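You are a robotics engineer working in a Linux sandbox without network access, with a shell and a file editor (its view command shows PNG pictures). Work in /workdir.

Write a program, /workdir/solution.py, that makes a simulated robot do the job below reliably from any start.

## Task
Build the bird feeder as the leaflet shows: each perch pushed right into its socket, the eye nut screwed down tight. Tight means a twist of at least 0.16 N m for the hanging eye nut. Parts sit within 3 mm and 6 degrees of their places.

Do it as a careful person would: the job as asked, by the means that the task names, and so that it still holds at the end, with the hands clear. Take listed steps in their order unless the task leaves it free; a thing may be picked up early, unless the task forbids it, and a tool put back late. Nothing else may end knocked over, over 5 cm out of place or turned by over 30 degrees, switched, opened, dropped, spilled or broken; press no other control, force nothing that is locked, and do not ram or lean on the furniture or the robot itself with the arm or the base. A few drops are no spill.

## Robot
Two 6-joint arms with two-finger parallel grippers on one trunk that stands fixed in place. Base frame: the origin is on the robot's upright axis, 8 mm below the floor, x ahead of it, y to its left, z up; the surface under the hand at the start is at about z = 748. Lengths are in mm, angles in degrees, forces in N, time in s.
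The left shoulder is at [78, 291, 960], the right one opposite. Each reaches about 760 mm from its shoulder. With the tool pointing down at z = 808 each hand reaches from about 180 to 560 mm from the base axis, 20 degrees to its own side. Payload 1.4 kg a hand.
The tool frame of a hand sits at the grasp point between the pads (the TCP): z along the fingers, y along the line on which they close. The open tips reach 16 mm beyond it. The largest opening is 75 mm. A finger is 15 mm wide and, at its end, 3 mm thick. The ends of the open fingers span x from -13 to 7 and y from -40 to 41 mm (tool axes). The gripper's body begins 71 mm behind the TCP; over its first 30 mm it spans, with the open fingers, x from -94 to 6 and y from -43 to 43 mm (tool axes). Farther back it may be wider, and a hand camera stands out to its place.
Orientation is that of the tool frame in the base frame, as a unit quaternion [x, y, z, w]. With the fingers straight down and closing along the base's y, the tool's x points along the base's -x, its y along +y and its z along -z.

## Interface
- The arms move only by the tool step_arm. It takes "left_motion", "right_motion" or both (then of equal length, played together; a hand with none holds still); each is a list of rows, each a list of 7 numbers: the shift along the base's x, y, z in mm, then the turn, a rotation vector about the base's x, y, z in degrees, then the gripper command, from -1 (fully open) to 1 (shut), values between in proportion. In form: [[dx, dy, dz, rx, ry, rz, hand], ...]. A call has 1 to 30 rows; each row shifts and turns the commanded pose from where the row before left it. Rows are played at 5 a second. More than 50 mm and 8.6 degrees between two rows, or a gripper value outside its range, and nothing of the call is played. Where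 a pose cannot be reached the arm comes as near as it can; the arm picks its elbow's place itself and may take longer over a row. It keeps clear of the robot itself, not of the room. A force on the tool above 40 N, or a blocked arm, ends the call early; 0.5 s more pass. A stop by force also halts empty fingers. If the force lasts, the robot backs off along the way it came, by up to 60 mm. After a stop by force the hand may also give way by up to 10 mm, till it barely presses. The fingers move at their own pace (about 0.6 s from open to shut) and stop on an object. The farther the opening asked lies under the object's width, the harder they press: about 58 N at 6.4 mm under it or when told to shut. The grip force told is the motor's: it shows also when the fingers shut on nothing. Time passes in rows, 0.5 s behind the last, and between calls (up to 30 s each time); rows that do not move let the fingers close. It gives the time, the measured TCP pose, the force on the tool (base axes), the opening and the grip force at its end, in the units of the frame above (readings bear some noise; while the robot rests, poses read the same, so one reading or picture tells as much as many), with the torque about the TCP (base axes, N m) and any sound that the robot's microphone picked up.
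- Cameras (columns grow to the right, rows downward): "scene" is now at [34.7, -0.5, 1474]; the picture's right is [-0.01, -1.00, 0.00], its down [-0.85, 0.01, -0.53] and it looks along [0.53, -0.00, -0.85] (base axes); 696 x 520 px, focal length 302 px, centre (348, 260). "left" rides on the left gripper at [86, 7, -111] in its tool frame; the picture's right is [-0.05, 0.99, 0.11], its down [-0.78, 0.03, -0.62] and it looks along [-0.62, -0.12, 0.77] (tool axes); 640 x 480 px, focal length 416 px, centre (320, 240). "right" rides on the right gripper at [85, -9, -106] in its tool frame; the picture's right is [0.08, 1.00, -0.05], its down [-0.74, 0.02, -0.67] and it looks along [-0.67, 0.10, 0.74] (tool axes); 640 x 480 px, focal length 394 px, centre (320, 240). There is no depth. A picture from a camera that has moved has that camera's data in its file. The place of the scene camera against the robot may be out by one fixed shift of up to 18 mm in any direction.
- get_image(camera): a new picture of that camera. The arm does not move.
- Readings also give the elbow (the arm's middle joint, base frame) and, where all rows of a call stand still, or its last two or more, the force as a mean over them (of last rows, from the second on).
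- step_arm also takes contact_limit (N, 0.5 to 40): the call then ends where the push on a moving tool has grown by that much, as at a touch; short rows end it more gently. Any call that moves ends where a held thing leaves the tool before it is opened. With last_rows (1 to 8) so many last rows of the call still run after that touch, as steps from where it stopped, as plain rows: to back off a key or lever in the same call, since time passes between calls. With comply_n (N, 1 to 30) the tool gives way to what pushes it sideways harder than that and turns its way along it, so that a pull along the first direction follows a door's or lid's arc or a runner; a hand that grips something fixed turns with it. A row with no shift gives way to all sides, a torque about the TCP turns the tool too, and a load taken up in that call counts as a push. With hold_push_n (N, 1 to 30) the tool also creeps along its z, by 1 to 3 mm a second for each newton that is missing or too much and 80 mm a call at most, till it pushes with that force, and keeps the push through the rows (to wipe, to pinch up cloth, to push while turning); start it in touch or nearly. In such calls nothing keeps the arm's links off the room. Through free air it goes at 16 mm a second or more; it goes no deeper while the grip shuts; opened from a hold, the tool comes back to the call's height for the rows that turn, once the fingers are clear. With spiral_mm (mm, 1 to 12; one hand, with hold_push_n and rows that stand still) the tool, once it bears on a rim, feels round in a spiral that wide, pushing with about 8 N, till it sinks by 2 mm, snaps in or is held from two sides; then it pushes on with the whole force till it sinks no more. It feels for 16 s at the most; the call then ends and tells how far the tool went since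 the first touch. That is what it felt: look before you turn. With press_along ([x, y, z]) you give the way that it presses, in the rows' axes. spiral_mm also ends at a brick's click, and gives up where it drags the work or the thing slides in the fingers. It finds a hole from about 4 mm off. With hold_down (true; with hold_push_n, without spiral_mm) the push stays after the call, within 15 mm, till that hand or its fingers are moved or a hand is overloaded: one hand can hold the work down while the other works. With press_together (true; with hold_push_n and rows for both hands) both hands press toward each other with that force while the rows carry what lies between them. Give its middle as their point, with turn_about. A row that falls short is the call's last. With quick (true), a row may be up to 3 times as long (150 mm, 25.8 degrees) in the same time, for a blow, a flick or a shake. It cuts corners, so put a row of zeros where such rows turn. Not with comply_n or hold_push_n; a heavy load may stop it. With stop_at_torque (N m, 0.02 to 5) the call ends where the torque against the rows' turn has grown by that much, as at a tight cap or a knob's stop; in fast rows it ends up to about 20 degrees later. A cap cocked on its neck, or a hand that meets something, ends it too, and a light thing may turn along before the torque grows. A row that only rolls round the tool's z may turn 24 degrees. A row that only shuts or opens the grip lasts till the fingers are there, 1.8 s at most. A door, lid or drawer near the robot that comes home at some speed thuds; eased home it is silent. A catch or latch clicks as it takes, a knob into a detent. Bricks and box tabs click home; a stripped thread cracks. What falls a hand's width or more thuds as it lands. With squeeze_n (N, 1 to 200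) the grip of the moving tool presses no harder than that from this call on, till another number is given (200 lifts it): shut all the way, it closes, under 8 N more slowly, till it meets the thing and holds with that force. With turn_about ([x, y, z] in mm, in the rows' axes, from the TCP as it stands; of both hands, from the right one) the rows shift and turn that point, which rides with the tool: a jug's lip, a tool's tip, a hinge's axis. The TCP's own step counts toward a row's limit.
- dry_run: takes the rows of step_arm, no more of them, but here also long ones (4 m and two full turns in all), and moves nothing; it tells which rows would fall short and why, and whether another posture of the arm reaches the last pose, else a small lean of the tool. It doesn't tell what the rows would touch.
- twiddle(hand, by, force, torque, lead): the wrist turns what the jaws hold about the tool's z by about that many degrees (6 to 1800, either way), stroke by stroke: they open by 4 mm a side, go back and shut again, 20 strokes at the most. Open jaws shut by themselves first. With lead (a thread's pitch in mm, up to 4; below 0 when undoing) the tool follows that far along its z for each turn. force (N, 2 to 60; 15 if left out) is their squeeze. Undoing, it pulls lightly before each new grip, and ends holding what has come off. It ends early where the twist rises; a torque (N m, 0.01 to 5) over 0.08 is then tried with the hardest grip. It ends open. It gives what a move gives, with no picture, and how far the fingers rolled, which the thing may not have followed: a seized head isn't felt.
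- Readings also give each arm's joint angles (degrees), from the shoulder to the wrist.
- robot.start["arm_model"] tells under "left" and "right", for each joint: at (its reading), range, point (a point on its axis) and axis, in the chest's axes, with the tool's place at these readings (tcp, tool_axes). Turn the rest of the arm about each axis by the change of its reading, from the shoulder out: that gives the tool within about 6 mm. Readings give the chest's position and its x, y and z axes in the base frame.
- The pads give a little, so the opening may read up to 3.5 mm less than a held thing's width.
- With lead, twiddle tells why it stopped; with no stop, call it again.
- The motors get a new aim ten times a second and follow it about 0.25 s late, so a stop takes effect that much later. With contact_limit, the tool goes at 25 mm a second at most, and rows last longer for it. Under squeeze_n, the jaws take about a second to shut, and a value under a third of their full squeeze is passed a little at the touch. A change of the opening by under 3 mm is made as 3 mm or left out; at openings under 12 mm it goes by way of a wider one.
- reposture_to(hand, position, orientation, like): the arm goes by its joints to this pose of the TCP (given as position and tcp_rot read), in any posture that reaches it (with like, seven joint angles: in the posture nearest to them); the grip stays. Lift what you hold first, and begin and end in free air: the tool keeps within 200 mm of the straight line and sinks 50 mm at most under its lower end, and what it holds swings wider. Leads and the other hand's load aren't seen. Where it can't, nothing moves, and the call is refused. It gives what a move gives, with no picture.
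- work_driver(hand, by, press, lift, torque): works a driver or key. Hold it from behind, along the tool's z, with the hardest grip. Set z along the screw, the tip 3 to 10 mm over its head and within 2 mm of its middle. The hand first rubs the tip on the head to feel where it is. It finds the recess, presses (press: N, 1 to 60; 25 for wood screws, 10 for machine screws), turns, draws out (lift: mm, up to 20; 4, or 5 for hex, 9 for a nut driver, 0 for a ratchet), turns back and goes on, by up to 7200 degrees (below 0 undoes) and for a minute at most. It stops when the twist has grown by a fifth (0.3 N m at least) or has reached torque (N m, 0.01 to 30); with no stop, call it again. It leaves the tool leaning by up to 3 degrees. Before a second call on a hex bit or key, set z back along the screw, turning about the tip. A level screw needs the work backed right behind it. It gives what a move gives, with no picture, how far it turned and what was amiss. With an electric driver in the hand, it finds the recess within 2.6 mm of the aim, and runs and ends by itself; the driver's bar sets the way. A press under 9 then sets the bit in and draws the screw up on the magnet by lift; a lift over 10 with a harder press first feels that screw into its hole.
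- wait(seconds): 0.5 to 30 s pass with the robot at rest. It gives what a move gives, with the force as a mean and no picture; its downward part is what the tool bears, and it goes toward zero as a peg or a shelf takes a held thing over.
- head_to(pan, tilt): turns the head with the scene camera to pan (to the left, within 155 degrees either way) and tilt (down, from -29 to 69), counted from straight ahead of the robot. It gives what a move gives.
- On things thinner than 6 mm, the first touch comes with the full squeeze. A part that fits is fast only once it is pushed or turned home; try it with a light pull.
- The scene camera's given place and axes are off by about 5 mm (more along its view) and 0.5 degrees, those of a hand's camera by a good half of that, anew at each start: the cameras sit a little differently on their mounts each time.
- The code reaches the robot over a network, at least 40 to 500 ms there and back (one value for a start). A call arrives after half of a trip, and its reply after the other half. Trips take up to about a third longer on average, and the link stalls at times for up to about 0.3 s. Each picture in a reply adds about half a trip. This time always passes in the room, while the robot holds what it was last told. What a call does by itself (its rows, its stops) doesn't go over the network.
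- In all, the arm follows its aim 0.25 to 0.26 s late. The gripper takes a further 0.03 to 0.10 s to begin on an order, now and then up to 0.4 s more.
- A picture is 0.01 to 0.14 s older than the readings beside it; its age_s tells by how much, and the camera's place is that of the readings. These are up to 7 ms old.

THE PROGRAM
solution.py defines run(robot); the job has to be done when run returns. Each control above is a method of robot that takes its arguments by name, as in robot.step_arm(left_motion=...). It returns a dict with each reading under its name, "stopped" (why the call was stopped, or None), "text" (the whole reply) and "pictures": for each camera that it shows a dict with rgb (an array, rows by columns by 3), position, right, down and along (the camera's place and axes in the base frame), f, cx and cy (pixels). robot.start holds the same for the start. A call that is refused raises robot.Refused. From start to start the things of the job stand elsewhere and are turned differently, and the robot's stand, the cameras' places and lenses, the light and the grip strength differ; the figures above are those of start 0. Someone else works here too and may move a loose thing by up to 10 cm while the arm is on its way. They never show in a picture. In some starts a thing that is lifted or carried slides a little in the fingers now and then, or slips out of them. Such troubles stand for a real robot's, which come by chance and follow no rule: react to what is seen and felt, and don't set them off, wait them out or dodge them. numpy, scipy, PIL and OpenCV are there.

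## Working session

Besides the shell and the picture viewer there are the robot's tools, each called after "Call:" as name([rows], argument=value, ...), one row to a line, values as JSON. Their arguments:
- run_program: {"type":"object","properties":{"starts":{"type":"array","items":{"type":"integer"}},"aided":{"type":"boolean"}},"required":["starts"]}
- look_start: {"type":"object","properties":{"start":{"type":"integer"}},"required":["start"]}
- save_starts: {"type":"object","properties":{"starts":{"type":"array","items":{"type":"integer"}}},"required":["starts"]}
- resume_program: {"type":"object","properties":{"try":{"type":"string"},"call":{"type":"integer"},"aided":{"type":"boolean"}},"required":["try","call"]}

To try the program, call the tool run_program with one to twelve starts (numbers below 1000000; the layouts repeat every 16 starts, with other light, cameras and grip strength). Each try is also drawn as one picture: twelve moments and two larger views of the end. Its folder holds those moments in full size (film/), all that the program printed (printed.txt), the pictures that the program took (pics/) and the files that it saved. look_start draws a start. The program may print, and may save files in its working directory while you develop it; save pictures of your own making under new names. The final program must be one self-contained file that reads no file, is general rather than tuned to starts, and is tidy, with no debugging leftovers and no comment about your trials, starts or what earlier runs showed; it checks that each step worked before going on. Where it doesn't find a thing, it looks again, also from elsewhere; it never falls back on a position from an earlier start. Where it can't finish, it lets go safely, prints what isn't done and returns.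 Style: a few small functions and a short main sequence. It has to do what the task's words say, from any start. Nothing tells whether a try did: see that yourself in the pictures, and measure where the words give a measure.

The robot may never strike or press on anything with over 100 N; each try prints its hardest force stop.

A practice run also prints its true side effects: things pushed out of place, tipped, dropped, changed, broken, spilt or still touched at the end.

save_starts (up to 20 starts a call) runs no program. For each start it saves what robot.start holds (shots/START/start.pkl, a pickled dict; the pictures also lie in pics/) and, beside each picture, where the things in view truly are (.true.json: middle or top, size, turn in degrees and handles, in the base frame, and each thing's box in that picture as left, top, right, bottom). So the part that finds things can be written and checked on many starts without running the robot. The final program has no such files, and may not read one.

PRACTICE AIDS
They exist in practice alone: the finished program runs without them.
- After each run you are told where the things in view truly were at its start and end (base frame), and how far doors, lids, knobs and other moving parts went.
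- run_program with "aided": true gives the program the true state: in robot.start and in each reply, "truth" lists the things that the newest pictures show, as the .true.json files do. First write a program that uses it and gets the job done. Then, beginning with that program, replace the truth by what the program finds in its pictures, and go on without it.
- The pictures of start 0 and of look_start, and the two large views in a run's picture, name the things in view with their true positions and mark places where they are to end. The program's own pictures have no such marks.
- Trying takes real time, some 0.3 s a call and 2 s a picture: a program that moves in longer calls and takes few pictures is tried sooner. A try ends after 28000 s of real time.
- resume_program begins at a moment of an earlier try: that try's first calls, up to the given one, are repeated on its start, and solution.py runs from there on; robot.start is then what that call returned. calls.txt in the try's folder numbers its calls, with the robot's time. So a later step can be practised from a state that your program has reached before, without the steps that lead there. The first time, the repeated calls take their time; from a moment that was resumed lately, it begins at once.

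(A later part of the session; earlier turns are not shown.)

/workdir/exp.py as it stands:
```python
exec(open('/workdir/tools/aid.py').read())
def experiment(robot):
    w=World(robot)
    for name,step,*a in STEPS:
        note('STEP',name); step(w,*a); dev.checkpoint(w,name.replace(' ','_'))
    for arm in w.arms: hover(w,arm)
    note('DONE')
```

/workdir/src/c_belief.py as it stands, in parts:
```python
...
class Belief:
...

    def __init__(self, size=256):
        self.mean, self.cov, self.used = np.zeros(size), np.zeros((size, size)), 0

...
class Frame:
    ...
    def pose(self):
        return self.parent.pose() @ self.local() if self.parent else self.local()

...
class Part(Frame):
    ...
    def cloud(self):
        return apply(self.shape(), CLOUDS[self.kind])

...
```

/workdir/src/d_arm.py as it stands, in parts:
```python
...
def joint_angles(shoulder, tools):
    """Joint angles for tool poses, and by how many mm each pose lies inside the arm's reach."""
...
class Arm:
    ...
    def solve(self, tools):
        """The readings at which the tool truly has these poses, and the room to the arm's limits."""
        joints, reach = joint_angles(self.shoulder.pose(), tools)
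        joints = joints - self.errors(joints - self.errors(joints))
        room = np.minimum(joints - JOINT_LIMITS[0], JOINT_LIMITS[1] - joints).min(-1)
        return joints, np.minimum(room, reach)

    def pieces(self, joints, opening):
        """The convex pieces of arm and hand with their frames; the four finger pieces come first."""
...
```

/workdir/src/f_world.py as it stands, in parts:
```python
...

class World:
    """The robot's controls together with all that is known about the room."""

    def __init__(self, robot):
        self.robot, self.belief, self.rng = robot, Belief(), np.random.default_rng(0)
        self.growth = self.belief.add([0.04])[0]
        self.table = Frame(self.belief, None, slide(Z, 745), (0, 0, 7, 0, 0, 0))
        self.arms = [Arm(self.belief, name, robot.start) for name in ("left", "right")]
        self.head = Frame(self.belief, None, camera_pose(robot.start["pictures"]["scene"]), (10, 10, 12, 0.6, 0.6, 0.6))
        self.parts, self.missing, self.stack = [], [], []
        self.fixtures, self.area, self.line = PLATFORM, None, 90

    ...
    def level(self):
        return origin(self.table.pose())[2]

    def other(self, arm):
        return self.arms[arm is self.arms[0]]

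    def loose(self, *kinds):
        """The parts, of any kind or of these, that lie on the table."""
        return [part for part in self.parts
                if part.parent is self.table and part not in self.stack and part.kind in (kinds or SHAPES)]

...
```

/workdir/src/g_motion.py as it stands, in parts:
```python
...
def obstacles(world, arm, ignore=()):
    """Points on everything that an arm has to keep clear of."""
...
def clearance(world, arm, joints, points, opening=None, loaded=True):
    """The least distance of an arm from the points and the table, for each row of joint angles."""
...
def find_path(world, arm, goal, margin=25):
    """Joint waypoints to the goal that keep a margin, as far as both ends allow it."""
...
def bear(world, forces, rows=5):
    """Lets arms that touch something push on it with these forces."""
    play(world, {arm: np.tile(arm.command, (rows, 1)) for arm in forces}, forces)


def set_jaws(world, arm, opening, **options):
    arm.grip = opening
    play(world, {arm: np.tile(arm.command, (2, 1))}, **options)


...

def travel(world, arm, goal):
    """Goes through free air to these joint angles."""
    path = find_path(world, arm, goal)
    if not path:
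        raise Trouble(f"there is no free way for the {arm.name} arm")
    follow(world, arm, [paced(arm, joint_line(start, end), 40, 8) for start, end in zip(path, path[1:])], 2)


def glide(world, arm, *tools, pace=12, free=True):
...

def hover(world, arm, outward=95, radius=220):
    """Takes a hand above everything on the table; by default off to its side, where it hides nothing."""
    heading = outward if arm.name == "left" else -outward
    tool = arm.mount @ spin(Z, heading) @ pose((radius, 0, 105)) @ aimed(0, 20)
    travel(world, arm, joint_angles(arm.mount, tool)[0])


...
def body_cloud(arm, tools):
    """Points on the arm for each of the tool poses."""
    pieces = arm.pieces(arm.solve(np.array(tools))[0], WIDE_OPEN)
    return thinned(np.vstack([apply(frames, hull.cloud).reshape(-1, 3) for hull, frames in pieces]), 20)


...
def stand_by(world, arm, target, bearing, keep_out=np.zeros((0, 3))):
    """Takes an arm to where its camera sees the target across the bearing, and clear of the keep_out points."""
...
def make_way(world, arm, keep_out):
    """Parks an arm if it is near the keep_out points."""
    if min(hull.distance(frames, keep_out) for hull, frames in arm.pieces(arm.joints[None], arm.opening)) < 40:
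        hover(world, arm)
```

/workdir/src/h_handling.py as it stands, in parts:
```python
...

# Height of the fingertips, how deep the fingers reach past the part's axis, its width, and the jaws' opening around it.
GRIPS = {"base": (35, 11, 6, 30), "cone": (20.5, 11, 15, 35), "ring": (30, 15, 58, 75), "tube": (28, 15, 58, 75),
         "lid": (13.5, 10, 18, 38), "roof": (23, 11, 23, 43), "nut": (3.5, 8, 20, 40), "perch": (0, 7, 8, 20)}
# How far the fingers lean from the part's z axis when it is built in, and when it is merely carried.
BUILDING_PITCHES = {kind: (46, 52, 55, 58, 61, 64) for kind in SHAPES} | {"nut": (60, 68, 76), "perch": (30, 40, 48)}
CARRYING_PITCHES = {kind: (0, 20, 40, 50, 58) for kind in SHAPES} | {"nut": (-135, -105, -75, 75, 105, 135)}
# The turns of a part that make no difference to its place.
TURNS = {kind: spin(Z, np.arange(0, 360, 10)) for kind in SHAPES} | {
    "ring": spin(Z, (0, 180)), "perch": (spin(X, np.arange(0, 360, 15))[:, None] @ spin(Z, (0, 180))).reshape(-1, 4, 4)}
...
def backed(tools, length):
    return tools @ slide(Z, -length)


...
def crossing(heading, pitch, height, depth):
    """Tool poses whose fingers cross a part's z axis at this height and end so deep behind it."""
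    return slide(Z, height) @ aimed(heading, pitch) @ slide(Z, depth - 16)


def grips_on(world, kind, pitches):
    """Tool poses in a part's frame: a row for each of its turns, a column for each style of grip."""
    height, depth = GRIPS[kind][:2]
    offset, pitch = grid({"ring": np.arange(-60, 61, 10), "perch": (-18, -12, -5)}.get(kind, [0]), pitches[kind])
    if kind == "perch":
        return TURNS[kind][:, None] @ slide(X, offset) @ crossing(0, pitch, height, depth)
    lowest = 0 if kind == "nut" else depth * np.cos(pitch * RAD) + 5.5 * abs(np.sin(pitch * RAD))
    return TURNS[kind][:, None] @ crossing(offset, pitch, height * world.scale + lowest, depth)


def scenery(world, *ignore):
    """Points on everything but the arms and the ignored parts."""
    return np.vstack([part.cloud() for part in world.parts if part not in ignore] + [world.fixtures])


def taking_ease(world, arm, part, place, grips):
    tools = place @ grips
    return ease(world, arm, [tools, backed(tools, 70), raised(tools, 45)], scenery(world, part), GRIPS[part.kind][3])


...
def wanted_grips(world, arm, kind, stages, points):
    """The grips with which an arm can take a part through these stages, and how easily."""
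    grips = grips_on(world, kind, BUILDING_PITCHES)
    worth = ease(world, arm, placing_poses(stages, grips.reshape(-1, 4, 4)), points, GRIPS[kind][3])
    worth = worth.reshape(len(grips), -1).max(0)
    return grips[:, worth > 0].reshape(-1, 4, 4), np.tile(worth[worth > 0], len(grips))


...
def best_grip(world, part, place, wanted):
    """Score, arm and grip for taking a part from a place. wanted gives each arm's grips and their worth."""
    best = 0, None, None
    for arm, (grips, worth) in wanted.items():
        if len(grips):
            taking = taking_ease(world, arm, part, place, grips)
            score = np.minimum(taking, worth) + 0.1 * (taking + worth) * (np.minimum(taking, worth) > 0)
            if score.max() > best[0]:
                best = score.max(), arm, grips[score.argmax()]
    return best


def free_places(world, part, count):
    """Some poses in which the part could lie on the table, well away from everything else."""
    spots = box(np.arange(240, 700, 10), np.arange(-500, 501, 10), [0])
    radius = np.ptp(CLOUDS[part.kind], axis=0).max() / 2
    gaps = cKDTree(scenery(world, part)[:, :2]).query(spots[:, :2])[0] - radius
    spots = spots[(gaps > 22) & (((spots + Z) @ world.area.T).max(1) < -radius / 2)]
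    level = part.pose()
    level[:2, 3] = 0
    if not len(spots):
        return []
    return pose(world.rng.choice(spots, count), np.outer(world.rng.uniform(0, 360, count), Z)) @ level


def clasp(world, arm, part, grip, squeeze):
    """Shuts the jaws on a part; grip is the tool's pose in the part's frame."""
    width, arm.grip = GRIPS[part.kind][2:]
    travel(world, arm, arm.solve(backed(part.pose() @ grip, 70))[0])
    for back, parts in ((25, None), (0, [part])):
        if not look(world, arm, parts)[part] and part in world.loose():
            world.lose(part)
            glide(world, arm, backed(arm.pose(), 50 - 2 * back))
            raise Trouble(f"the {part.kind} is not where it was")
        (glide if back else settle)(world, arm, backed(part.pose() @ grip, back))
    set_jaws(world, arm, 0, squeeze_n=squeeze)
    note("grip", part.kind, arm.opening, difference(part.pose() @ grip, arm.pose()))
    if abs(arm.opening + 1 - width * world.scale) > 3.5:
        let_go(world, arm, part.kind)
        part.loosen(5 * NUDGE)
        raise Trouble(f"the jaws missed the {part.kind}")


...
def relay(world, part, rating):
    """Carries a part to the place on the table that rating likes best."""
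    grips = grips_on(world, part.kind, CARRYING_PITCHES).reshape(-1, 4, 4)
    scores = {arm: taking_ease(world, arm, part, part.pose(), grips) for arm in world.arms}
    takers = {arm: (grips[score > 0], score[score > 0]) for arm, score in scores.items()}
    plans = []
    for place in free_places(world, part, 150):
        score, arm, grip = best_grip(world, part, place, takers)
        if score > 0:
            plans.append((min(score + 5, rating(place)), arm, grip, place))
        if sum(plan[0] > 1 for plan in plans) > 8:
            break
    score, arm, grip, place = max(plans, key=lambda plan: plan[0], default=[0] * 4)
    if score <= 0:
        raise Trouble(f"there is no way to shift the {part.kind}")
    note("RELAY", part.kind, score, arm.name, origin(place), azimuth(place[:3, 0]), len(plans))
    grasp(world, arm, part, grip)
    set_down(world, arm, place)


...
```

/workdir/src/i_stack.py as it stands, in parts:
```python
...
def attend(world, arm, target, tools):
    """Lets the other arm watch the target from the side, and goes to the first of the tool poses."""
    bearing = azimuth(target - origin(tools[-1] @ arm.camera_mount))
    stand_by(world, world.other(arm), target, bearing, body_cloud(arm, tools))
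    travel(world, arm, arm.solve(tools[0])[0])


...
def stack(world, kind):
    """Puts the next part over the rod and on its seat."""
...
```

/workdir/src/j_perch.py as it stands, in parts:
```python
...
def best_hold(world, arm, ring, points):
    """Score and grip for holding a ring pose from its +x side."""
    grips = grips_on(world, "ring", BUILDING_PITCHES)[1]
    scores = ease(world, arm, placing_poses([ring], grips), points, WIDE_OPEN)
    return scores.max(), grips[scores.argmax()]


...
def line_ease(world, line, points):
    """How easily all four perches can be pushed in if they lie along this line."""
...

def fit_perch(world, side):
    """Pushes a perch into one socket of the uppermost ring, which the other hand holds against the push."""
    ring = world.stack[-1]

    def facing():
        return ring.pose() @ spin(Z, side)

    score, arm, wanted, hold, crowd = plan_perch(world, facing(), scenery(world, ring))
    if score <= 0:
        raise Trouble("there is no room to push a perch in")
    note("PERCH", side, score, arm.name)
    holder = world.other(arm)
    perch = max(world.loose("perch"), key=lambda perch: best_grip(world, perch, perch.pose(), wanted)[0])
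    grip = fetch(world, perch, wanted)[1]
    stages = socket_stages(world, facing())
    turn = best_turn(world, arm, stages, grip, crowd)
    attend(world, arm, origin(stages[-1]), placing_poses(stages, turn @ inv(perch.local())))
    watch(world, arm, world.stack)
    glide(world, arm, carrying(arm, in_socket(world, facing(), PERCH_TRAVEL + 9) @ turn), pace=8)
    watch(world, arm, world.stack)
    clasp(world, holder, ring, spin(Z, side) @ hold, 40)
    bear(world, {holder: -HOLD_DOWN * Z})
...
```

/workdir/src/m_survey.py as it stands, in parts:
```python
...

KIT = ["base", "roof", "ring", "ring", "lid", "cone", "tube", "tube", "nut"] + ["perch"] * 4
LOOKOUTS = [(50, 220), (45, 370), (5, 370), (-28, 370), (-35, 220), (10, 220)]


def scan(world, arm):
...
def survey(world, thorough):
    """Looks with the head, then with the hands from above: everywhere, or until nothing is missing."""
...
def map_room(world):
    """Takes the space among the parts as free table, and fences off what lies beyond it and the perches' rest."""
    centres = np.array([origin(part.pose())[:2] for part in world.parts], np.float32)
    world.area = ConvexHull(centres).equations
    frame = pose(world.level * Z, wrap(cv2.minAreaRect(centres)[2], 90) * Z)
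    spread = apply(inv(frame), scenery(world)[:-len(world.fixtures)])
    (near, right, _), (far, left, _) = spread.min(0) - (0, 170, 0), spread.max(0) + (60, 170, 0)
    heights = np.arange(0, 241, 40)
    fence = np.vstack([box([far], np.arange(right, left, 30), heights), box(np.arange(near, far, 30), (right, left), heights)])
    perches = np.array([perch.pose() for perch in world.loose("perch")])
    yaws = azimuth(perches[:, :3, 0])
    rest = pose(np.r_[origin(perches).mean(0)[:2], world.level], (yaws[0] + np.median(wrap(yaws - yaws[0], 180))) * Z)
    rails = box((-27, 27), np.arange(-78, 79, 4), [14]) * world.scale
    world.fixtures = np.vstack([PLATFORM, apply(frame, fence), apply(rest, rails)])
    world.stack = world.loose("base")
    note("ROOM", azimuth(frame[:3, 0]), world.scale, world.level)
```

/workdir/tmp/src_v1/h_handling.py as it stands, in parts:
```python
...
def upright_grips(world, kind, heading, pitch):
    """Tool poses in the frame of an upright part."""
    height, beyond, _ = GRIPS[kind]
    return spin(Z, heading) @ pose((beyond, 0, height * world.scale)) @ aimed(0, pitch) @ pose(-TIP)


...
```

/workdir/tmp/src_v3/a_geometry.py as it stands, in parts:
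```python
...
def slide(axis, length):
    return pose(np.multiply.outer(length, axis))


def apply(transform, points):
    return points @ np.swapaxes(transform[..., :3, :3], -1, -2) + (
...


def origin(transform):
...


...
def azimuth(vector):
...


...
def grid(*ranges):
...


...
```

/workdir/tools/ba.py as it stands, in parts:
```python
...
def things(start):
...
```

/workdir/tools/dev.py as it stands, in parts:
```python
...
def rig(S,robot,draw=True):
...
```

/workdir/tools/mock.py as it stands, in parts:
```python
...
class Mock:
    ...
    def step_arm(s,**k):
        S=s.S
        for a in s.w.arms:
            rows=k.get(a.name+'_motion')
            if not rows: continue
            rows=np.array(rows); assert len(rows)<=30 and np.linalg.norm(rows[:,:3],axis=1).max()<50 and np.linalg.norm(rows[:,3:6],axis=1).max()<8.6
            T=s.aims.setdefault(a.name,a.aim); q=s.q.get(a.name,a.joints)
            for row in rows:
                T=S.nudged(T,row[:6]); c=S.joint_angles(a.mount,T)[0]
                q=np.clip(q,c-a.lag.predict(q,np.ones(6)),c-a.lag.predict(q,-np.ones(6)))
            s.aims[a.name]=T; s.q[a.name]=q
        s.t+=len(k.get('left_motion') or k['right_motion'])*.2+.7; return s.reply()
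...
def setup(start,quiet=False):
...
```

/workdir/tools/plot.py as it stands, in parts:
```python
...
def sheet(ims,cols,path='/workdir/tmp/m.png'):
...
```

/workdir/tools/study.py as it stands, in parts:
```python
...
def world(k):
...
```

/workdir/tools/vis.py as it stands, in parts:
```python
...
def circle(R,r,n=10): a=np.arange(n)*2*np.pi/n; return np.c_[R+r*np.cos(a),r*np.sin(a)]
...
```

```bash
cd /workdir; cat > tools/ed.py <<'E'
def sub(f,a,b,n=1):
    f='/workdir/src/'+f if '/' not in f else f
    s=open(f).read(); assert s.count(a)>=1,(f,a); open(f,'w').write(s.replace(a,b) if n==0 else s.replace(a,b,n))
def between(f,a,b,new):
    f='/workdir/src/'+f if '/' not in f else f
    s=open(f).read(); i=s.index(a); j=s.index(b,i) if b else len(s); open(f,'w').write(s[:i]+new+s[j:])
E
export PYTHONPATH=/workdir/tools; python - <<'E'
from ed import *
sub('m_survey.py','''KIT = ["base", "roof", "ring", "ring", "lid", "cone", "tube", "tube", "nut"] + ["perch"] * 4
''','')
sub('f_world.py','class World:','''KIT = ["base", "roof", "ring", "ring", "lid", "cone", "tube", "tube", "nut"] + ["perch"] * 4


class World:''')
sub('f_world.py','self.parts, self.missing, self.stack = [], [], []','self.parts, self.stack, self.missing = [], [], [Part(self, kind, np.eye(4), np.zeros(6)) for kind in KIT]')
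sub('c_belief.py','size=256','size=152')
E
export OMP_NUM_THREADS=1 OPENBLAS_NUM_THREADS=1; time python tools/mock.py 3 2>&1 | tail -30
```

```text
Traceback (most recent call last):
  File "/workdir/tools/mock.py", line 57, in <module>
    S,m=setup(int(sys.argv[1]) if len(sys.argv)>1 else 3)
        ~~~~~^^^^^^^^^^^^^^^^^^^^^^^^^^^^^^^^^^^^^^^^^^^^
  File "/workdir/tools/mock.py", line 40, in setup
    S=dev.load(); m=Mock(S,start); m.aims={}; S.dev=dev
  File "/workdir/tools/dev.py", line 7, in load
    for f in sorted(glob.glob('/workdir/src/[a-z]_*.py')): exec(compile(open(f).read(),f,'exec'),m.__dict__)
                                                           ~~~~^^^^^^^^^^^^^^^^^^^^^^^^^^^^^^^^^^^^^^^^^^^^^
  File "/workdir/src/a_geometry.py", line 7, in <module>
    import cv2
ModuleNotFoundError: No module named 'cv2'
real	0m0.247s
user	0m0.232s
sys	0m0.016s
```

```bash
cd /workdir; echo $PYTHONPATH; cp tools/ed.py ed.py; export OMP_NUM_THREADS=1 OPENBLAS_NUM_THREADS=1; time python tools/mock.py 3 2>&1 | tail -30
```

```text
[101 t426 w4] line up 2 gap 55.16 [ 199.5  -399.28    0.  ] 100.09 False
[104 t442 w4] line up 2 gap 55.53 [ 199.73 -398.78    0.  ] 100.22 False
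[107 t459 w4] line up 2 gap 55.67 [ 200.14 -397.87    0.  ] 100.35 False
[110 t475 w5] line up 2 gap 55.8 [ 200.53 -396.99    0.  ] 100.49 False
[113 t492 w5] line up 2 gap 55.92 [ 200.91 -396.13    0.  ] 100.62 False
[116 t508 w5] line up 2 gap 56.03 [ 201.27 -395.3     0.  ] 100.74 False
[119 t525 w5] line up 2 gap 56.14 [ 201.63 -394.5     0.  ] 100.86 False
[122 t541 w5] line up 2 gap 56.24 [ 201.98 -393.72    0.  ] 100.98 False
[125 t558 w5] line up 2 gap 56.34 [ 202.31 -392.96    0.  ] 101.09 False
[128 t575 w5] line up 2 gap 56.43 [ 202.64 -392.22    0.  ] 101.21 False
[131 t591 w5] line up 2 gap 56.52 [ 202.96 -391.51    0.  ] 101.32 False
[134 t608 w5] line up 2 gap 56.61 [ 203.27 -390.81    0.  ] 101.42 False
[137 t624 w5] line up 2 gap 56.69 [ 203.58 -390.13    0.  ] 101.53 False

Traceback (most recent call last):
  File "/workdir/tools/mock.py", line 60, in <module>
    try: S.experiment(dev.rig(S,m,False))
         ~~~~~~~~~~~~^^^^^^^^^^^^^^^^^^^^
  File "/workdir/exp.py", line 5, in experiment
    note('STEP',name); step(w,*a); dev.checkpoint(w,name.replace(' ','_'))
                       ~~~~^^^^^^
  File "/workdir/src/i_stack.py", line 54, in stack
    enter(world, arm, turn, ROD_TOP - BORES[kind], BORES[kind], min(10, ROD_TOP - end), 0.55)
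    ~~~~~^^^^^^^^^^^^^^^^^^^^^^^^^^^^^^^^^^^^^^^^^^^^^^^^^^^^^^^^^^^^^^^^^^^^^^^^^^^^^^^^^^^^
  File "/workdir/src/i_stack.py", line 29, in enter
    line_up(world, arm, lambda: pose(bias) @ on_rod(world, height) @ turn, lead * Z, -Z, tolerance, world.stack)
    ~~~~~~~^^^^^^^^^^^^^^^^^^^^^^^^^^^^^^^^^^^^^^^^^^^^^^^^^^^^^^^^^^^^^^^^^^^^^^^^^^^^^^^^^^^^^^^^^^^^^^^^^^^^^
  File "/workdir/src/h_handling.py", line 218, in line_up
    raise Trouble(f"the {arm.load.kind} could not be lined up")
sol.Trouble: the cone could not be lined up
real	0m5.549s
user	0m5.474s
sys	0m0.076s
```

```bash
cd /workdir; sed -i 's/s.aims.setdefault(a.name,a.aim)/s.aims.setdefault(a.name,a.reading(s.start))/' tools/mock.py; export OMP_NUM_THREADS=1 OPENBLAS_NUM_THREADS=1; time python tools/mock.py 3 2>&1 | tail -12; grep -E '[A-Z]{4}' tmp/mock/3/notes.txt | grep -v STROKE | cut -c1-150
```

```text
[591 t899 w10] settle [ 0.03  0.17  0.17 -0.01 -0.06  0.08]
[592 t900 w10] STROKE False 0.31 6
[594 t904 w10] twist 13.08 0.1 6
[595 t907 w10] twist 6.15 0.14 6
[596 t911 w10] twist -0.77 0.18 6
[597 t915 w10] twist -7.69 0.22 6
[598 t918 w10] twist -14.62 0.26 6
[599 t922 w10] twist -21.54 0.3 6
[600 t926 w10] twist -28.46 0.34 6
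[601 t930 w10] twist -35.38 0.38 6
[606 t945 w10] DONE

[0 t0 w0] STEP finding the parts
[34 t42 w0] STEP mapping the table
[34 t42 w0] ROOM 7.4 1.04 748.0
[34 t42 w0] STEP making room round the base
[34 t42 w3] LINE 110 [0 0 0 0 0 0 0 4 1 0 5 6 3 3 0 0 3 0]
[34 t42 w3] STEP cone
[34 t42 w3] FETCH cone 7.54 left -32.0 58.0
[61 t83 w3] PLACED cone [-0. -0.  0.  0.  0. -0.]
[61 t83 w3] STEP lower ring
[61 t83 w3] FETCH ring 9.99 left 27.0 58.0
[89 t120 w3] PLACED ring [-0. -0.  0.  0.  0. -0.]
[89 t120 w3] STEP first perch
[89 t120 w3] PERCH 0 5.69 left
[89 t120 w3] FETCH perch 5.32 left -93.0 30.0
[128 t188 w4] PERCHED True 0.0 -70.0
[128 t188 w4] STEP second perch
[128 t188 w4] PERCH 180 6.33 right
[128 t188 w4] FETCH perch 4.2 right 87.0 40.0
[165 t239 w5] PERCHED True 0.0 -70.0
[165 t239 w5] STEP lower tube
[165 t239 w5] FETCH tube 9.99 left 36.0 58.0
[193 t276 w5] PLACED tube [-0. -0.  0.  0.  0.  0.]
[193 t276 w5] STEP upper ring
[193 t276 w5] FETCH ring 14.95 left 79.0 58.0
[221 t313 w5] PLACED ring [-0. -0.  0.  0.  0. -0.]
[221 t313 w5] STEP third perch
[221 t313 w5] PERCH 0 12.8 left
[221 t313 w5] FETCH perch 9.19 left -93.0 40.0
[259 t379 w6] PERCHED True 0.0 -70.0
[259 t379 w6] STEP fourth perch
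[259 t379 w6] PERCH 180 12.59 right
[259 t379 w6] FETCH perch 9.11 right 89.0 48.0
[297 t430 w6] PERCHED True 0.0 -70.0
[297 t430 w6] STEP lining up the perches
[297 t430 w6] TRUE UP 0.0
[297 t430 w6] STEP upper tube
[297 t430 w6] FETCH tube 15.36 left -17.0 52.0
[324 t465 w7] PLACED tube [-0. -0.  0.  0.  0.  0.]
[324 t465 w7] STEP lid
[324 t465 w7] FETCH lid 9.52 right 45.0 52.0
[351 t497 w7] PLACED lid [-0. -0.  0.  0.  0. -0.]
[351 t497 w7] STEP roof
[351 t497 w7] FETCH roof 15.26 right 52.0 55.0
[378 t529 w7] PLACED roof [-0. -0.  0.  0.  0.  0.]
[378 t529 w7] STEP eye nut
[378 t529 w8] RELAY nut 5.38 right [ 450.   -230.    762.33] -163.66 15
[392 t553 w8] FETCH nut 5.38 right -73.66 76.0
[417 t585 w8] PLACED nut [-0. -0.  0.  0.  0.  0.]
[417 t585 w8] STEP tightening the nut
[606 t945 w10] DONE
real	0m10.249s
user	0m10.132s
sys	0m0.118s
```

```bash
cd /workdir; cat > tools/mall.sh <<'E'
#!/bin/bash
# runs the mock on the given starts and prints one line each
export OMP_NUM_THREADS=1 OPENBLAS_NUM_THREADS=1
cd /workdir; echo "$@" | tr ' ' '\n' | xargs -P2 -I{} sh -c 'python tools/mock.py {} > tmp/mock_{}.txt 2>&1'
for k in "$@"; do f=tmp/mock/$k/notes.txt
echo "$k: $(grep LINE $f | tail -1 | cut -d' ' -f5- | tr -s ' ') R:$(grep RELAY $f | cut -d' ' -f5 | tr '\n' ' ')$(grep -c DRAG $f) $(grep -E 'STEP|DONE' $f | tail -1) $(tail -1 tmp/mock_$k.txt | cut -c1-80)"; rm tmp/mock_$k.txt; done
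E
chmod +x tools/mall.sh; tools/mall.sh $(seq 0 17) 19 32 35 51 100003
```

```text
0: 90 [0 0 0 0 0 0 3 7 7 8 5 1 0 2 2 2 2 0] R:nut 0 [609 t976 w14] DONE 
1: 100 [0 1 1 1 0 0 0 4 8 8 8 8 6 5 0 1 2 2] R:nut 0 [607 t991 w12] DONE 
2: 80 [0 0 1 0 0 0 0 5 4 3 0 3 0 1 0 0 2 0] R:perch nut 0 [604 t962 w11] DONE 
3: 110 [0 0 0 0 0 0 0 4 1 0 5 6 3 3 0 0 3 0] R:nut 0 [606 t945 w11] DONE 
4: 110 [0 0 0 0 0 1 0 0 0 0 4 8 8 6 4 0 0 0] R:0 [34 t42 w2] STEP cone sol.Trouble: there is no free way for the right arm
5: 100 [0 3 0 0 2 1 2 4 2 0 4 4 0 0 0 0 2 0] R:perch nut 0 [628 t1031 w14] DONE 
6: 100 [0 0 0 0 0 0 0 2 0 4 7 6 5 2 1 2 2 1] R:0 [382 t556 w11] STEP eye nut sol.Trouble: there is no way to shift the nut
7: 80 [0 0 2 0 0 4 4 7 8 5 7 0 0 0 1 2 0 0] R:nut 0 [589 t941 w12] DONE 
8: 90 [0 0 0 0 0 0 4 6 7 8 3 0 0 0 0 0 0 0] R:0 [165 t243 w5] STEP lower tube sol.Trouble: there is no way to shift the tube
9: 70 [0 0 0 0 0 0 0 4 1 2 4 0 0 0 0 0 0 0] R:0 [128 t189 w4] STEP second perch sol.Trouble: there is no free way for the left arm
10: 120 [0 0 0 0 0 0 0 3 2 2 2 1 5 4 0 1 3 0] R:0 [61 t82 w4] STEP lower ring sol.Trouble: there is no way to shift the ring
11: 80 [0 0 0 0 0 0 0 4 6 6 6 3 4 0 0 0 0 0] R:nut 0 [608 t978 w11] DONE 
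12: 60 [0 1 3 3 1 1 4 3 1 1 4 0 0 0 0 0 0 0] R:0 [571 t907 w12] DONE 
13: 90 [0 0 0 0 0 0 1 6 8 8 8 6 0 0 0 2 0 0] R:0 [597 t964 w12] DONE 
14: 120 [0 0 0 0 0 0 0 0 0 5 4 3 4 3 0 0 0 0] R:nut 0 [385 t552 w7] STEP eye nut sol.Trouble: there is no free way for the right arm
15: 0 [0 0 0 0 0 0 0 0 0 0 0 0 0 0 0 0 0 0] R:0 [89 t126 w2] STEP first perch sol.Trouble: there is no room to push a perch in
16: 90 [0 0 0 0 0 0 3 7 8 8 5 0 0 0 0 1 0 0] R:nut 0 [607 t964 w13] DONE 
17: 100 [0 1 1 1 0 0 0 4 8 8 8 8 6 5 1 2 2 2] R:nut 0 [610 t992 w13] DONE 
19: 80 [0 0 0 0 0 0 0 4 7 4 3 6 3 3 0 0 1 0] R:nut 0 [605 t946 w11] DONE 
32: 90 [0 0 0 0 0 0 3 7 8 8 5 0 0 0 0 1 0 0] R:nut 0 [607 t972 w13] DONE 
35: 80 [0 0 0 0 0 0 0 4 7 4 5 5 3 3 0 0 1 0] R:nut 0 [610 t979 w12] DONE 
51:  R:0 [0 t0 w0] STEP finding the parts sol.Trouble: a ring is nowhere to be seen
100003: 110 [0 0 0 0 0 0 0 4 1 0 5 6 3 3 0 0 0 0] R:nut 0 [608 t959 w11] DONE 
```

```bash
cd /workdir; cat >> tools/dev.py <<'E'
def topdown(S,w,ghost=(),k=.45):
    """top view: x up, y left"""
    import cv2,numpy as np
    im=np.full((int(950*k),int(1500*k),3),255,np.uint8); f=lambda p:np.c_[(750-p[:,1])*k,(950-p[:,0])*k].astype(np.int32)
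    for q in f(w.fixtures): cv2.circle(im,tuple(q),1,(150,150,150),-1)
    col=dict(base=(0,100,0),roof=(0,170,0),ring=(0,60,0),lid=(0,0,220),cone=(0,200,220),tube=(220,180,120),nut=(0,120,200),perch=(40,70,140))
    for p in w.parts: cv2.fillConvexPoly(im,cv2.convexHull(f(p.cloud())),col[p.kind])
    for a,q,c in [(a,a.joints,(0,0,0)) for a in w.arms]+[(a,q,(255,0,255)) for a,q in ghost]:
        for h,fr in a.pieces(q,a.opening): cv2.polylines(im,[cv2.convexHull(f(S.apply(fr,h.corners)))],True,c,1)
    return im
E
cat > tools/why.py <<'E'
import sys,os; sys.path.insert(0,'/workdir/tools'); import dev,mock,numpy as np,traceback,cv2,plot
ims=[]
for k in map(int,sys.argv[1:]):
    S,m=mock.setup(k); dev.checkpoint=lambda *a,**k:None
    exec(compile(open('/workdir/exp.py').read(),'/workdir/exp.py','exec'),S.__dict__); ghost=[]
    try: S.experiment(dev.rig(S,m,False))
    except Exception as e:
        fr=[f for f,_ in traceback.walk_tb(e.__traceback__)]; print(k,e,[f.f_code.co_name for f in fr][2:]); L=fr[-1].f_locals; w=m.w
        if 'goal' in L:
            a=L['arm']; ghost=[(a,L['goal'])]; ends=np.array([a.joints,L['goal']]); print(ends,S.clearance(w,a,ends,S.obstacles(w,a)),a.opening)
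        if 'takers' in L: print({a.name:len(g[0]) for a,g in L['takers'].items()},{a.name:s.max() for a,s in L['scores'].items()},len(L['plans']),S.origin(L['part'].pose()),S.azimuth(L['part'].pose()[:3,0]))
    im=dev.topdown(S,m.w,ghost); cv2.putText(im,str(k),(5,20),0,.7,(0,0,0)); ims.append(im)
plot.sheet(ims,min(len(ims),2 if len(ims)<5 else 3))
E
export OMP_NUM_THREADS=1 OPENBLAS_NUM_THREADS=1; python tools/why.py 4 6 8 9 10 14
```

```text
4 there is no free way for the right arm ['stack', 'attend', 'travel']
[[ 71.67  74.71  35.54  13.67   4.7    3.31]
 [ 48.23  14.94  88.1   23.02 -17.7  -12.85]] [28.03 26.87] 13.4331983805668
6 there is no way to shift the nut ['stack', 'fetch', 'relay']
{'left': 0, 'right': 0} {'left': np.float64(-57.810056481386255), 'right': np.float64(-0.42582384056929357)} 0 [ 711.27 -194.32  757.84] -15.000000000000002
8 there is no way to shift the tube ['stack', 'fetch', 'relay']
{'left': 0, 'right': 0} {'left': np.float64(-7.418190180757756), 'right': np.float64(-28.70407824348797)} 0 [725.  28. 748.] 140.0
9 there is no free way for the left arm ['fit_perch', 'attend', 'travel']
[[-57.01  70.01  32.81  51.48  17.58  33.22]
 [-18.71  59.24  74.71   0.58  31.04  91.14]] [22.47 17.46] 6.91497975708502
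10 there is no way to shift the ring ['stack', 'fetch', 'relay']
{'left': 0, 'right': 0} {'left': np.float64(-0.12041034155959096), 'right': np.float64(-7.41815344354317)} 0 [686.  51. 749.] 51.0
14 there is no free way for the right arm ['stack', 'fetch', 'relay', 'grasp', 'cl', 'clasp', 'travel']
[[-95.   -16.57  98.73  77.86   0.     0.  ]
 [ 13.11  58.61  51.51  55.28 -25.84 -60.59]] [60.    8.28] 20
```

View /workdir/tmp/m.png

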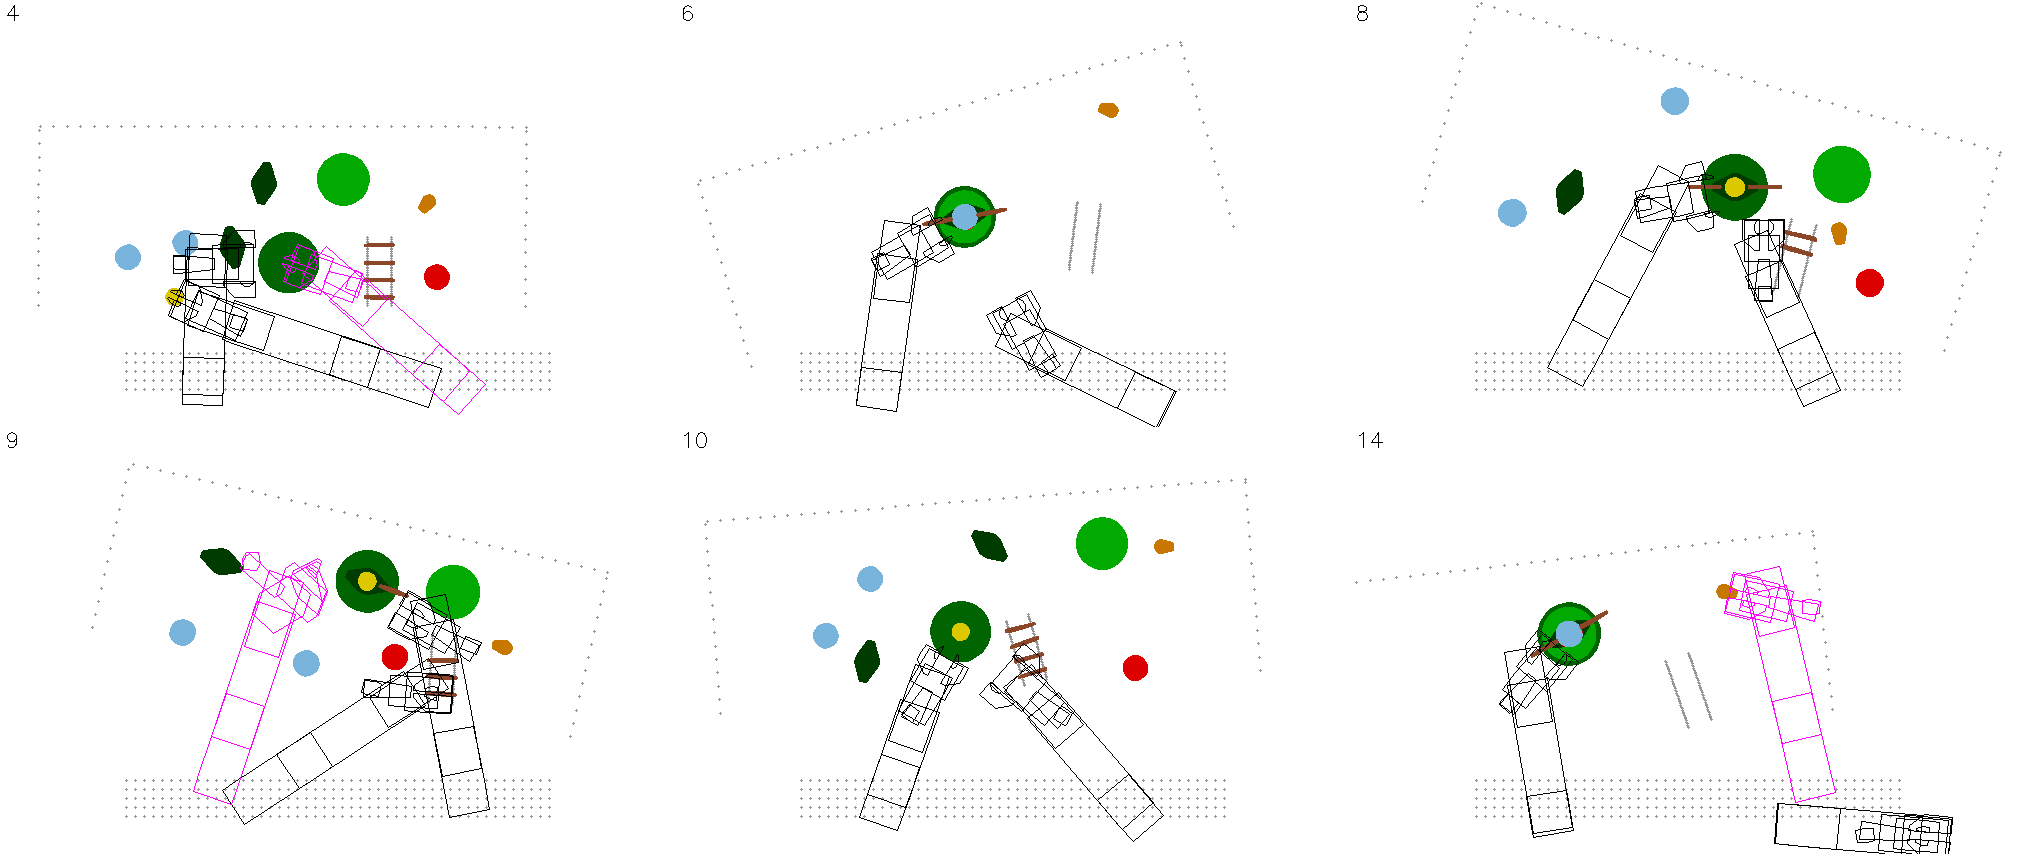

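```bash
cd /workdir; cat > tools/far.py <<'E'
import sys; sys.path.insert(0,'/workdir/tools'); import dev,numpy as np
for k in map(int,sys.argv[1:]):
    o=[]
    for t in sorted(dev.things(k),key=lambda t:t['name']):
        n=dev.KIND.get(t['name'],'rest'); c=np.array(t['centre'][:2]); d=min(np.linalg.norm(c-(60,300)),np.linalg.norm(c-(60,-300)))
        if n!='perch' and (d>600 or k%16==3): o.append(f"{n}{d:.0f}"+(f"({c[0]:.0f},{c[1]:.0f},{t['yaw']:.0f})" if k%16 in(3,0) else ''))
    print(k,*o)
E
python tools/far.py $(seq 0 16) 32 19 35 100003
```

```text
0 ring618(655,134,169) ring683(740,235,173)
1 ring716 ring619 tube651
2 roof640
3 base528(528,56,102) nut569(601,-124,-21) rest446(471,-128,-93) ring479(538,329,7) ring446(490,419,49) roof376(435,-279,172) cone305(348,401,148) tube428(483,235,26) tube446(445,526,-17) lid550(607,-241,-165)
4
5 ring600 ring682
6 nut652
7 ring663 tube642
8 tube718
9
10 nut625 ring674 roof639
11 lid634
12 roof697 cone636 lid619
13
14
15
16 ring618(655,134,169) ring683(740,235,173)
32 ring618(655,134,169) ring683(740,235,173)
19 base528(528,56,102) nut569(601,-124,-21) rest446(471,-128,-93) ring479(538,329,7) ring446(490,419,49) roof376(435,-279,172) cone305(348,401,148) tube428(483,235,26) tube446(445,526,-17) lid550(607,-241,-165)
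35 base528(528,56,102) nut569(601,-124,-21) rest446(471,-128,-93) ring479(538,329,7) ring446(490,419,49) roof376(435,-279,172) cone305(348,401,148) tube428(483,235,26) tube446(445,526,-17) lid550(607,-241,-165)
100003 base528(528,56,102) nut569(601,-124,-21) rest446(471,-128,-93) ring479(538,329,7) ring446(490,419,49) roof376(435,-279,172) cone305(348,401,148) tube428(483,235,26) tube446(445,526,-17) lid550(607,-241,-165)
```

```bash
cd /workdir; python - <<'E'
from ed import *
between('h_handling.py','# Height of the fingertips','# The turns of a part','''# Height of the fingertips, how deep the fingers reach past the part's axis, its width, and the jaws' opening around it.
GRIPS = {"base": (35, 11, 6, 30), "cone": (20.5, 11, 15, 35), "ring": (32, 15, 58, 75), "tube": (28, 15, 58, 75),
         "lid": (13.5, 10, 18, 38), "roof": (23, 11, 23, 43), "nut": (3.5, 8, 20, 62), "perch": (0, 7, 8, 20)}
# How much higher a part that lies far out can be taken with the very fingertips.
HEADROOM = {"cone": 8, "ring": 8, "tube": 11, "lid": 3.5, "roof": 5}
# How far the fingers lean from the part's z axis while it is built in.
PITCHES = {kind: (46, 52, 55, 58, 61, 64) for kind in SHAPES} | {"nut": (60, 68, 76), "perch": (30, 40, 48)}
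''')
between('h_handling.py','def grips_on','def scenery','''def upright_grips(heading, pitch, height, depth):
    """Like crossing, for the height of the fingers' lowest corner."""
    return crossing(heading, pitch, height + depth * np.cos(pitch * RAD) + 5.5 * np.sin(pitch * RAD), depth)


def building_grips(world, kind):
    """Tool poses in a part's frame: a row for each of its turns, a column for each style of grip."""
    height, depth = GRIPS[kind][0] * world.scale, GRIPS[kind][1]
    offset, pitch = grid({"ring": np.arange(-90, 90, 10), "perch": (-18, -12, -5)}.get(kind, [0]), PITCHES[kind])
    if kind == "perch":
        return TURNS[kind][:, None] @ slide(X, offset) @ crossing(0, pitch, height, depth)
    return TURNS[kind][:, None] @ (crossing if kind == "nut" else upright_grips)(offset, pitch, height, depth)


def carrying_grips(world, kind, stretched):
    """Tool poses in the frame of a part that is only to be shifted; stretched ones are less sure but reach farther."""
    if kind == "nut":
        heading, pitch = grid((-15, 0, 15, 75, 105, 165, 180, 195, 255, 285) if stretched else (90, 270), (0, 20, 35, 45, 50))
        middle = slide(Y, (-22 + 14 * abs(np.sin(heading * RAD))) * world.scale)
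        return inv(lying(world, kind)) @ middle @ upright_grips(heading, pitch, 1, 8)
    height, depth = (GRIPS[kind][0] + HEADROOM.get(kind, 0), 6) if stretched else GRIPS[kind][:2]
    return upright_grips(*grid(np.arange(0, 360, 10), (0, 20, 40, 52, 58, 63, 67)), height * world.scale, depth)


def lying(world, kind):
    """The pose of a part that rests on the table at its origin."""
    return pose((0, 0, 13.9 * world.scale), 106 * X) if kind == "nut" else slide(Z, 4 * world.scale * (kind == "perch"))


''')
sub('h_handling.py','grips_on(world, kind, BUILDING_PITCHES)','building_grips(world, kind)')
sub('j_perch.py','grips_on(world, "ring", BUILDING_PITCHES)','building_grips(world, "ring")',0)
sub('j_perch.py','''    grips = building_grips(world, "ring")[1]
''','''    grips = building_grips(world, "ring")[1]
    grips = grips[abs(azimuth(grips[:, :3, 2])) > 105]
''')
sub('h_handling.py','''    level = part.pose()
    level[:2, 3] = 0
    if not len(spots):
        return []
    return pose(world.rng.choice(spots, count), np.outer(world.rng.uniform(0, 360, count), Z)) @ level
''','''    if not len(spots):
        return []
    yaws = np.outer(world.rng.uniform(0, 360, count), Z)
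    return world.table.pose() @ pose(world.rng.choice(spots, count), yaws) @ lying(world, part.kind)
''')
between('h_handling.py','    grips = grips_on(world, part.kind, CARRYING','    plans = []','''    for stretched in (False, True):
        grips = carrying_grips(world, part.kind, stretched)
        scores = {arm: taking_ease(world, arm, part, part.pose(), grips) for arm in world.arms}
        if np.max(list(scores.values())) > 0:
            break
    takers = {arm: (grips[score > 0], score[score > 0]) for arm, score in scores.items()}
''')
sub('h_handling.py','if abs(arm.opening + 1 - width * world.scale) > 3.5:','if arm.opening < width * world.scale - 4:')
sub('i_stack.py','''    """Lets the other arm watch the target from the side, and goes to the first of the tool poses."""
    bearing = azimuth(target - origin(tools[-1] @ arm.camera_mount))
    stand_by(world, world.other(arm), target, bearing, body_cloud(arm, tools))
    travel(world, arm, arm.solve(tools[0])[0])
''','''    """Goes to the first of the tool poses and lets the other arm watch the target from the side."""
    keep_out = body_cloud(arm, tools)
    make_way(world, world.other(arm), keep_out)
    travel(world, arm, arm.solve(tools[0])[0])
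    stand_by(world, world.other(arm), target, azimuth(target - origin(tools[-1] @ arm.camera_mount)), keep_out)
''')
sub('g_motion.py','''    path = find_path(world, arm, goal)
    if not path:
''','''    path = find_path(world, arm, goal)
    if not path and polite and world.other(arm).grip:
        hover(world, world.other(arm), polite=False)
        path = find_path(world, arm, goal)
    if not path:
''')
sub('g_motion.py','''def travel(world, arm, goal):
    """Goes through free air to these joint angles."""''','''def travel(world, arm, goal, polite=True):
    """Goes through free air to these joint angles. If polite, an idle arm that is in the way is parked first."""''')
sub('g_motion.py','outward=95, radius=220):','outward=95, radius=220, polite=True):')
sub('g_motion.py','travel(world, arm, joint_angles(arm.mount, tool)[0])','travel(world, arm, joint_angles(arm.mount, tool)[0], polite)')
sub('m_survey.py','(0, 170, 0), spread.max(0) + (60, 170, 0)','(0, 250, 0), spread.max(0) + (60, 250, 0)')
E
tools/mall.sh $(seq 0 15)
```

```text
0: 90 [0 2 0 0 0 0 3 7 7 8 1 0 0 0 0 0 1 1] R:nut 0 [613 t1012 w14] DONE 
1: 100 [1 2 1 1 0 0 0 4 8 8 8 8 6 5 1 1 2 2] R:nut 0 [610 t1030 w15] DONE 
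2: 80 [0 1 0 0 0 0 0 5 4 3 0 3 0 1 2 0 3 2] R:0 [257 t369 w7] STEP fourth perch sol.Trouble: there is no way to shift the perch
3: 110 [0 0 0 0 0 0 0 1 0 0 4 5 3 3 0 0 3 3] R:nut 0 [618 t1033 w18] DONE 
4: 110 [0 0 0 0 0 0 0 0 0 0 4 8 8 6 4 0 0 0] R:nut 0 [616 t1033 w14] DONE 
5: 100 [3 3 3 0 1 1 2 4 2 0 4 4 0 0 0 0 2 3] R:0 [222 t335 w8] STEP third perch sol.Trouble: there is no way to shift the perch
6: 100 [1 1 1 0 0 0 0 1 0 2 7 6 1 2 1 2 2 1] R:nut 0 [611 t1013 w14] DONE 
7: 80 [0 2 2 0 1 0 3 7 8 5 7 0 0 1 1 2 0 0] R:nut 0 [597 t1001 w13] DONE 
8: 80 [0 0 0 0 0 0 4 5 7 4 2 0 0 0 0 0 0 0] R:tube nut 0 [625 t1029 w13] DONE 
9: 70 [0 0 0 0 0 0 0 4 1 2 3 4 0 0 1 2 0 0] R:tube 0 [612 t1018 w11] DONE 
10: 120 [0 0 1 0 0 0 0 3 2 1 2 1 3 1 0 1 3 1] R:nut 0 [595 t1002 w13] DONE 
11: 80 [0 0 0 0 0 0 0 4 6 6 6 4 4 0 0 0 0 0] R:0 [603 t1023 w11] DONE 
12: 60 [1 3 3 3 2 0 4 3 1 1 4 0 0 0 0 0 0 0] R:0 [580 t967 w12] DONE 
13: 90 [0 0 0 0 0 0 0 5 8 8 7 6 0 0 0 2 0 0] R:0 [601 t1002 w11] DONE 
14: 110 [0 0 0 0 0 0 0 0 0 5 4 4 4 3 0 0 0 0] R:nut 0 [606 t1020 w11] DONE 
15: 0 [0 0 0 0 0 0 0 0 0 0 0 0 0 0 0 0 0 0] R:0 [88 t120 w2] STEP first perch sol.Trouble: there is no room to push a perch in
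```

```bash
cd /workdir; cat > /tmp/d.py <<'E'
import sys,os; sys.path.insert(0,'/workdir/tools'); import dev,mock,numpy as np,traceback
for k in map(int,sys.argv[1:]):
    S,m=mock.setup(k); dev.checkpoint=lambda *a,**k:None
    exec(compile(open('/workdir/exp.py').read(),'/workdir/exp.py','exec'),S.__dict__)
    w=S.World(dev.rig(S,m,False)); S.survey(w,True); S.map_room(w)
    g=S.building_grips(w,'perch'); out=[]
    for p in w.loose('perch'):
        out.append('/'.join(''.join('.' if v<=0 else str(min(9,int(v))) for v in S.taking_ease(w,a,p,p.pose(),g.reshape(-1,4,4)).reshape(len(g),-1).max(0)) for a in w.arms))
    print(k,*out,S.origin(p.pose()).round(),S.azimuth(p.pose()[:3,0]).round())
E
python /tmp/d.py $(seq 0 15)
```

```text
0 211765999/...1..2.. 332876999/32.531553 543996997/220760880 32.654755/21.76.88. [ 341. -120.  765.] -129.0
1 221765677/2..632633 111445446/210664664 0..332334/221765766 ...11.111/321765777 [ 398. -243.  758.] -128.0
2 888888888/..0...332 41.853853/432876888 ........./777777776 ...0...../322576575 [537. -19. 755.] 99.0
3 432776777/42.741741 332674675/42.72.73. 21.443354/432776777 21.331112/321775777 [ 527. -131.  763.] -91.0
4 322876888/322875878 332873883/332876888 10.550542/332876888 33.87.88./332876888 [405. -93. 758.] -90.0
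5 210563583/543987988 21133133./432976988 0...11.../543987988 ........./332876888 [ 476. -249.  753.] 86.0
6 876888888/...332886 221765788/543887888 .11455578/543887888 ..0434456/544887888 [ 478. -165.  760.] -97.0
7 102245247/32.772774 .0.233224/32.762774 ...11.120/321765877 ...0.0..2/321775776 [ 435. -309.  756.] 77.0
8 443887699/543987988 344588579/54.98.990 221354356/433984996 121332332/543987999 [ 426. -251.  765.] 76.0
9 332476477/221664766 121365357/321665766 .11135136/210654665 ...112113/321665766 [ 469. -237.  762.] -94.0
10 211765777/321775777 221765777/221765777 311743774/110654667 1..433444/211665667 [504. -17. 764.] 105.0
11 432886888/332876877 332876888/43.87.870 433886888/322876877 432876888/432876877 [ 468. -106.  747.] -79.0
12 21.454455/432775776 21.251243/432776777 ...2..1../432776776 ........./432773772 [ 533. -194.  761.] -86.0
13 776777777/...431663 776777777/...431666 776777777/...431766 112....../777777554 [ 359. -153.  765.] 83.0
14 443987999/443987999 433986998/443987999 543994996/433987999 433987999/44396296. [415.  15. 761.] -70.0
15 432986999/54088088. 543987999/41.64.75. 543997999/320551552 543997999/43.55.55. [469.  85. 762.] 134.0
```

```bash
cd /workdir; python - <<'E'
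from ed import *
sub('h_handling.py','''        if len(grips):
            taking''','''        if len(grips):
            if part.kind == "perch" and origin(place)[2] < world.level + 9:
                grips = backed(grips, 5.6 / np.maximum(-(place @ grips)[:, 2, 2], 0.6))
            taking''')
sub('h_handling.py','''    height, depth = (GRIPS[kind][0] + HEADROOM''','''    if kind == "perch":
        return crossing(*grid((0, 180), (0, 20, 40)), 0, 7)
    height, depth = (GRIPS[kind][0] + HEADROOM''')
sub('h_handling.py','''    set_jaws(world, arm, 0, squeeze_n=squeeze)
''','''    if clearance(world, arm, arm.solve(part.pose() @ grip)[0][None], PLATFORM, palm=False) < 2.5:
        bear(world, {arm: -2 * Z}, 2)
    set_jaws(world, arm, 0, squeeze_n=squeeze)
    arm.force = np.zeros(3)
''')
sub('h_handling.py','''    if clearance(world, arm, arm.solve(part.pose() @ grip)[0][None], PLATFORM, palm=False) < 2.5:
''','''    if apply(part.pose() @ grip, FINGER[0].corners)[:, 2].min() < world.level + 2.5:
''')
sub('j_perch.py','''    perch = max(world.loose("perch"), key=lambda perch: best_grip(world, perch, perch.pose(), wanted)[0])
''','''    perch = max(world.loose("perch"), key=lambda perch: claim(world, perch, wanted, {holder: wanted[arm]}))
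''')
sub('j_perch.py','''def fit_perch''','''def claim(world, perch, mine, theirs):
    """High for a perch that is easy to take with my grips and hard to take with the other arm's."""
    own, other = (best_grip(world, perch, perch.pose(), wanted)[0] for wanted in (mine, theirs))
    return 3 * min(own, 3) + 0.2 * own - min(other, 5)


def fit_perch''')
E
cat > /tmp/d.py <<'E'
import sys,os; sys.path.insert(0,'/workdir/tools'); import dev,mock,numpy as np,cv2
k=15
S,m=mock.setup(k); dev.checkpoint=lambda *a,**k:None
exec(compile(open('/workdir/exp.py').read(),'/workdir/exp.py','exec'),S.__dict__)
w=S.World(dev.rig(S,m,False)); S.survey(w,True); S.map_room(w); b=w.stack[0]; P=b.pose(); print(S.origin(P))
cv2.imwrite('/workdir/tmp/m.png',dev.topdown(S,w))
for dx,dy in [(0,-40),(0,-80),(-40,-40),(-40,-80),(-80,-40),(-80,0),(-60,-120)]:
    b.put(w.table,S.pose((dx,dy,0))@P,np.zeros(6))
    print(dx,dy,np.array([S.line_ease(w,l,S.scenery(w,*w.loose('cone'))) for l in range(70,170,10)]).round())
E
python /tmp/d.py; tools/mall.sh 2 5
```

```text
[578. 270. 745.]
0 -40 [0 0 0 0 0 0 0 0 0 0]
0 -80 [0. 3. 3. 3. 3. 3. 1. 0. 0. 0.]
-40 -40 [0. 0. 2. 3. 3. 1. 0. 0. 0. 0.]
-40 -80 [0. 0. 2. 7. 5. 4. 3. 0. 0. 0.]
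-80 -40 [0. 0. 4. 2. 5. 4. 3. 3. 0. 0.]
-80 0 [0. 0. 4. 4. 4. 4. 3. 0. 0. 0.]
-60 -120 [0. 3. 7. 7. 4. 0. 0. 0. 0. 0.]
2: 80 [0 1 0 0 0 0 0 5 4 3 0 3 0 1 2 0 3 2] R:nut 0 [596 t982 w13] DONE 
5: 100 [3 3 3 0 1 1 2 4 2 0 4 4 0 0 0 0 2 3] R:nut 0 [610 t1009 w14] DONE 
```

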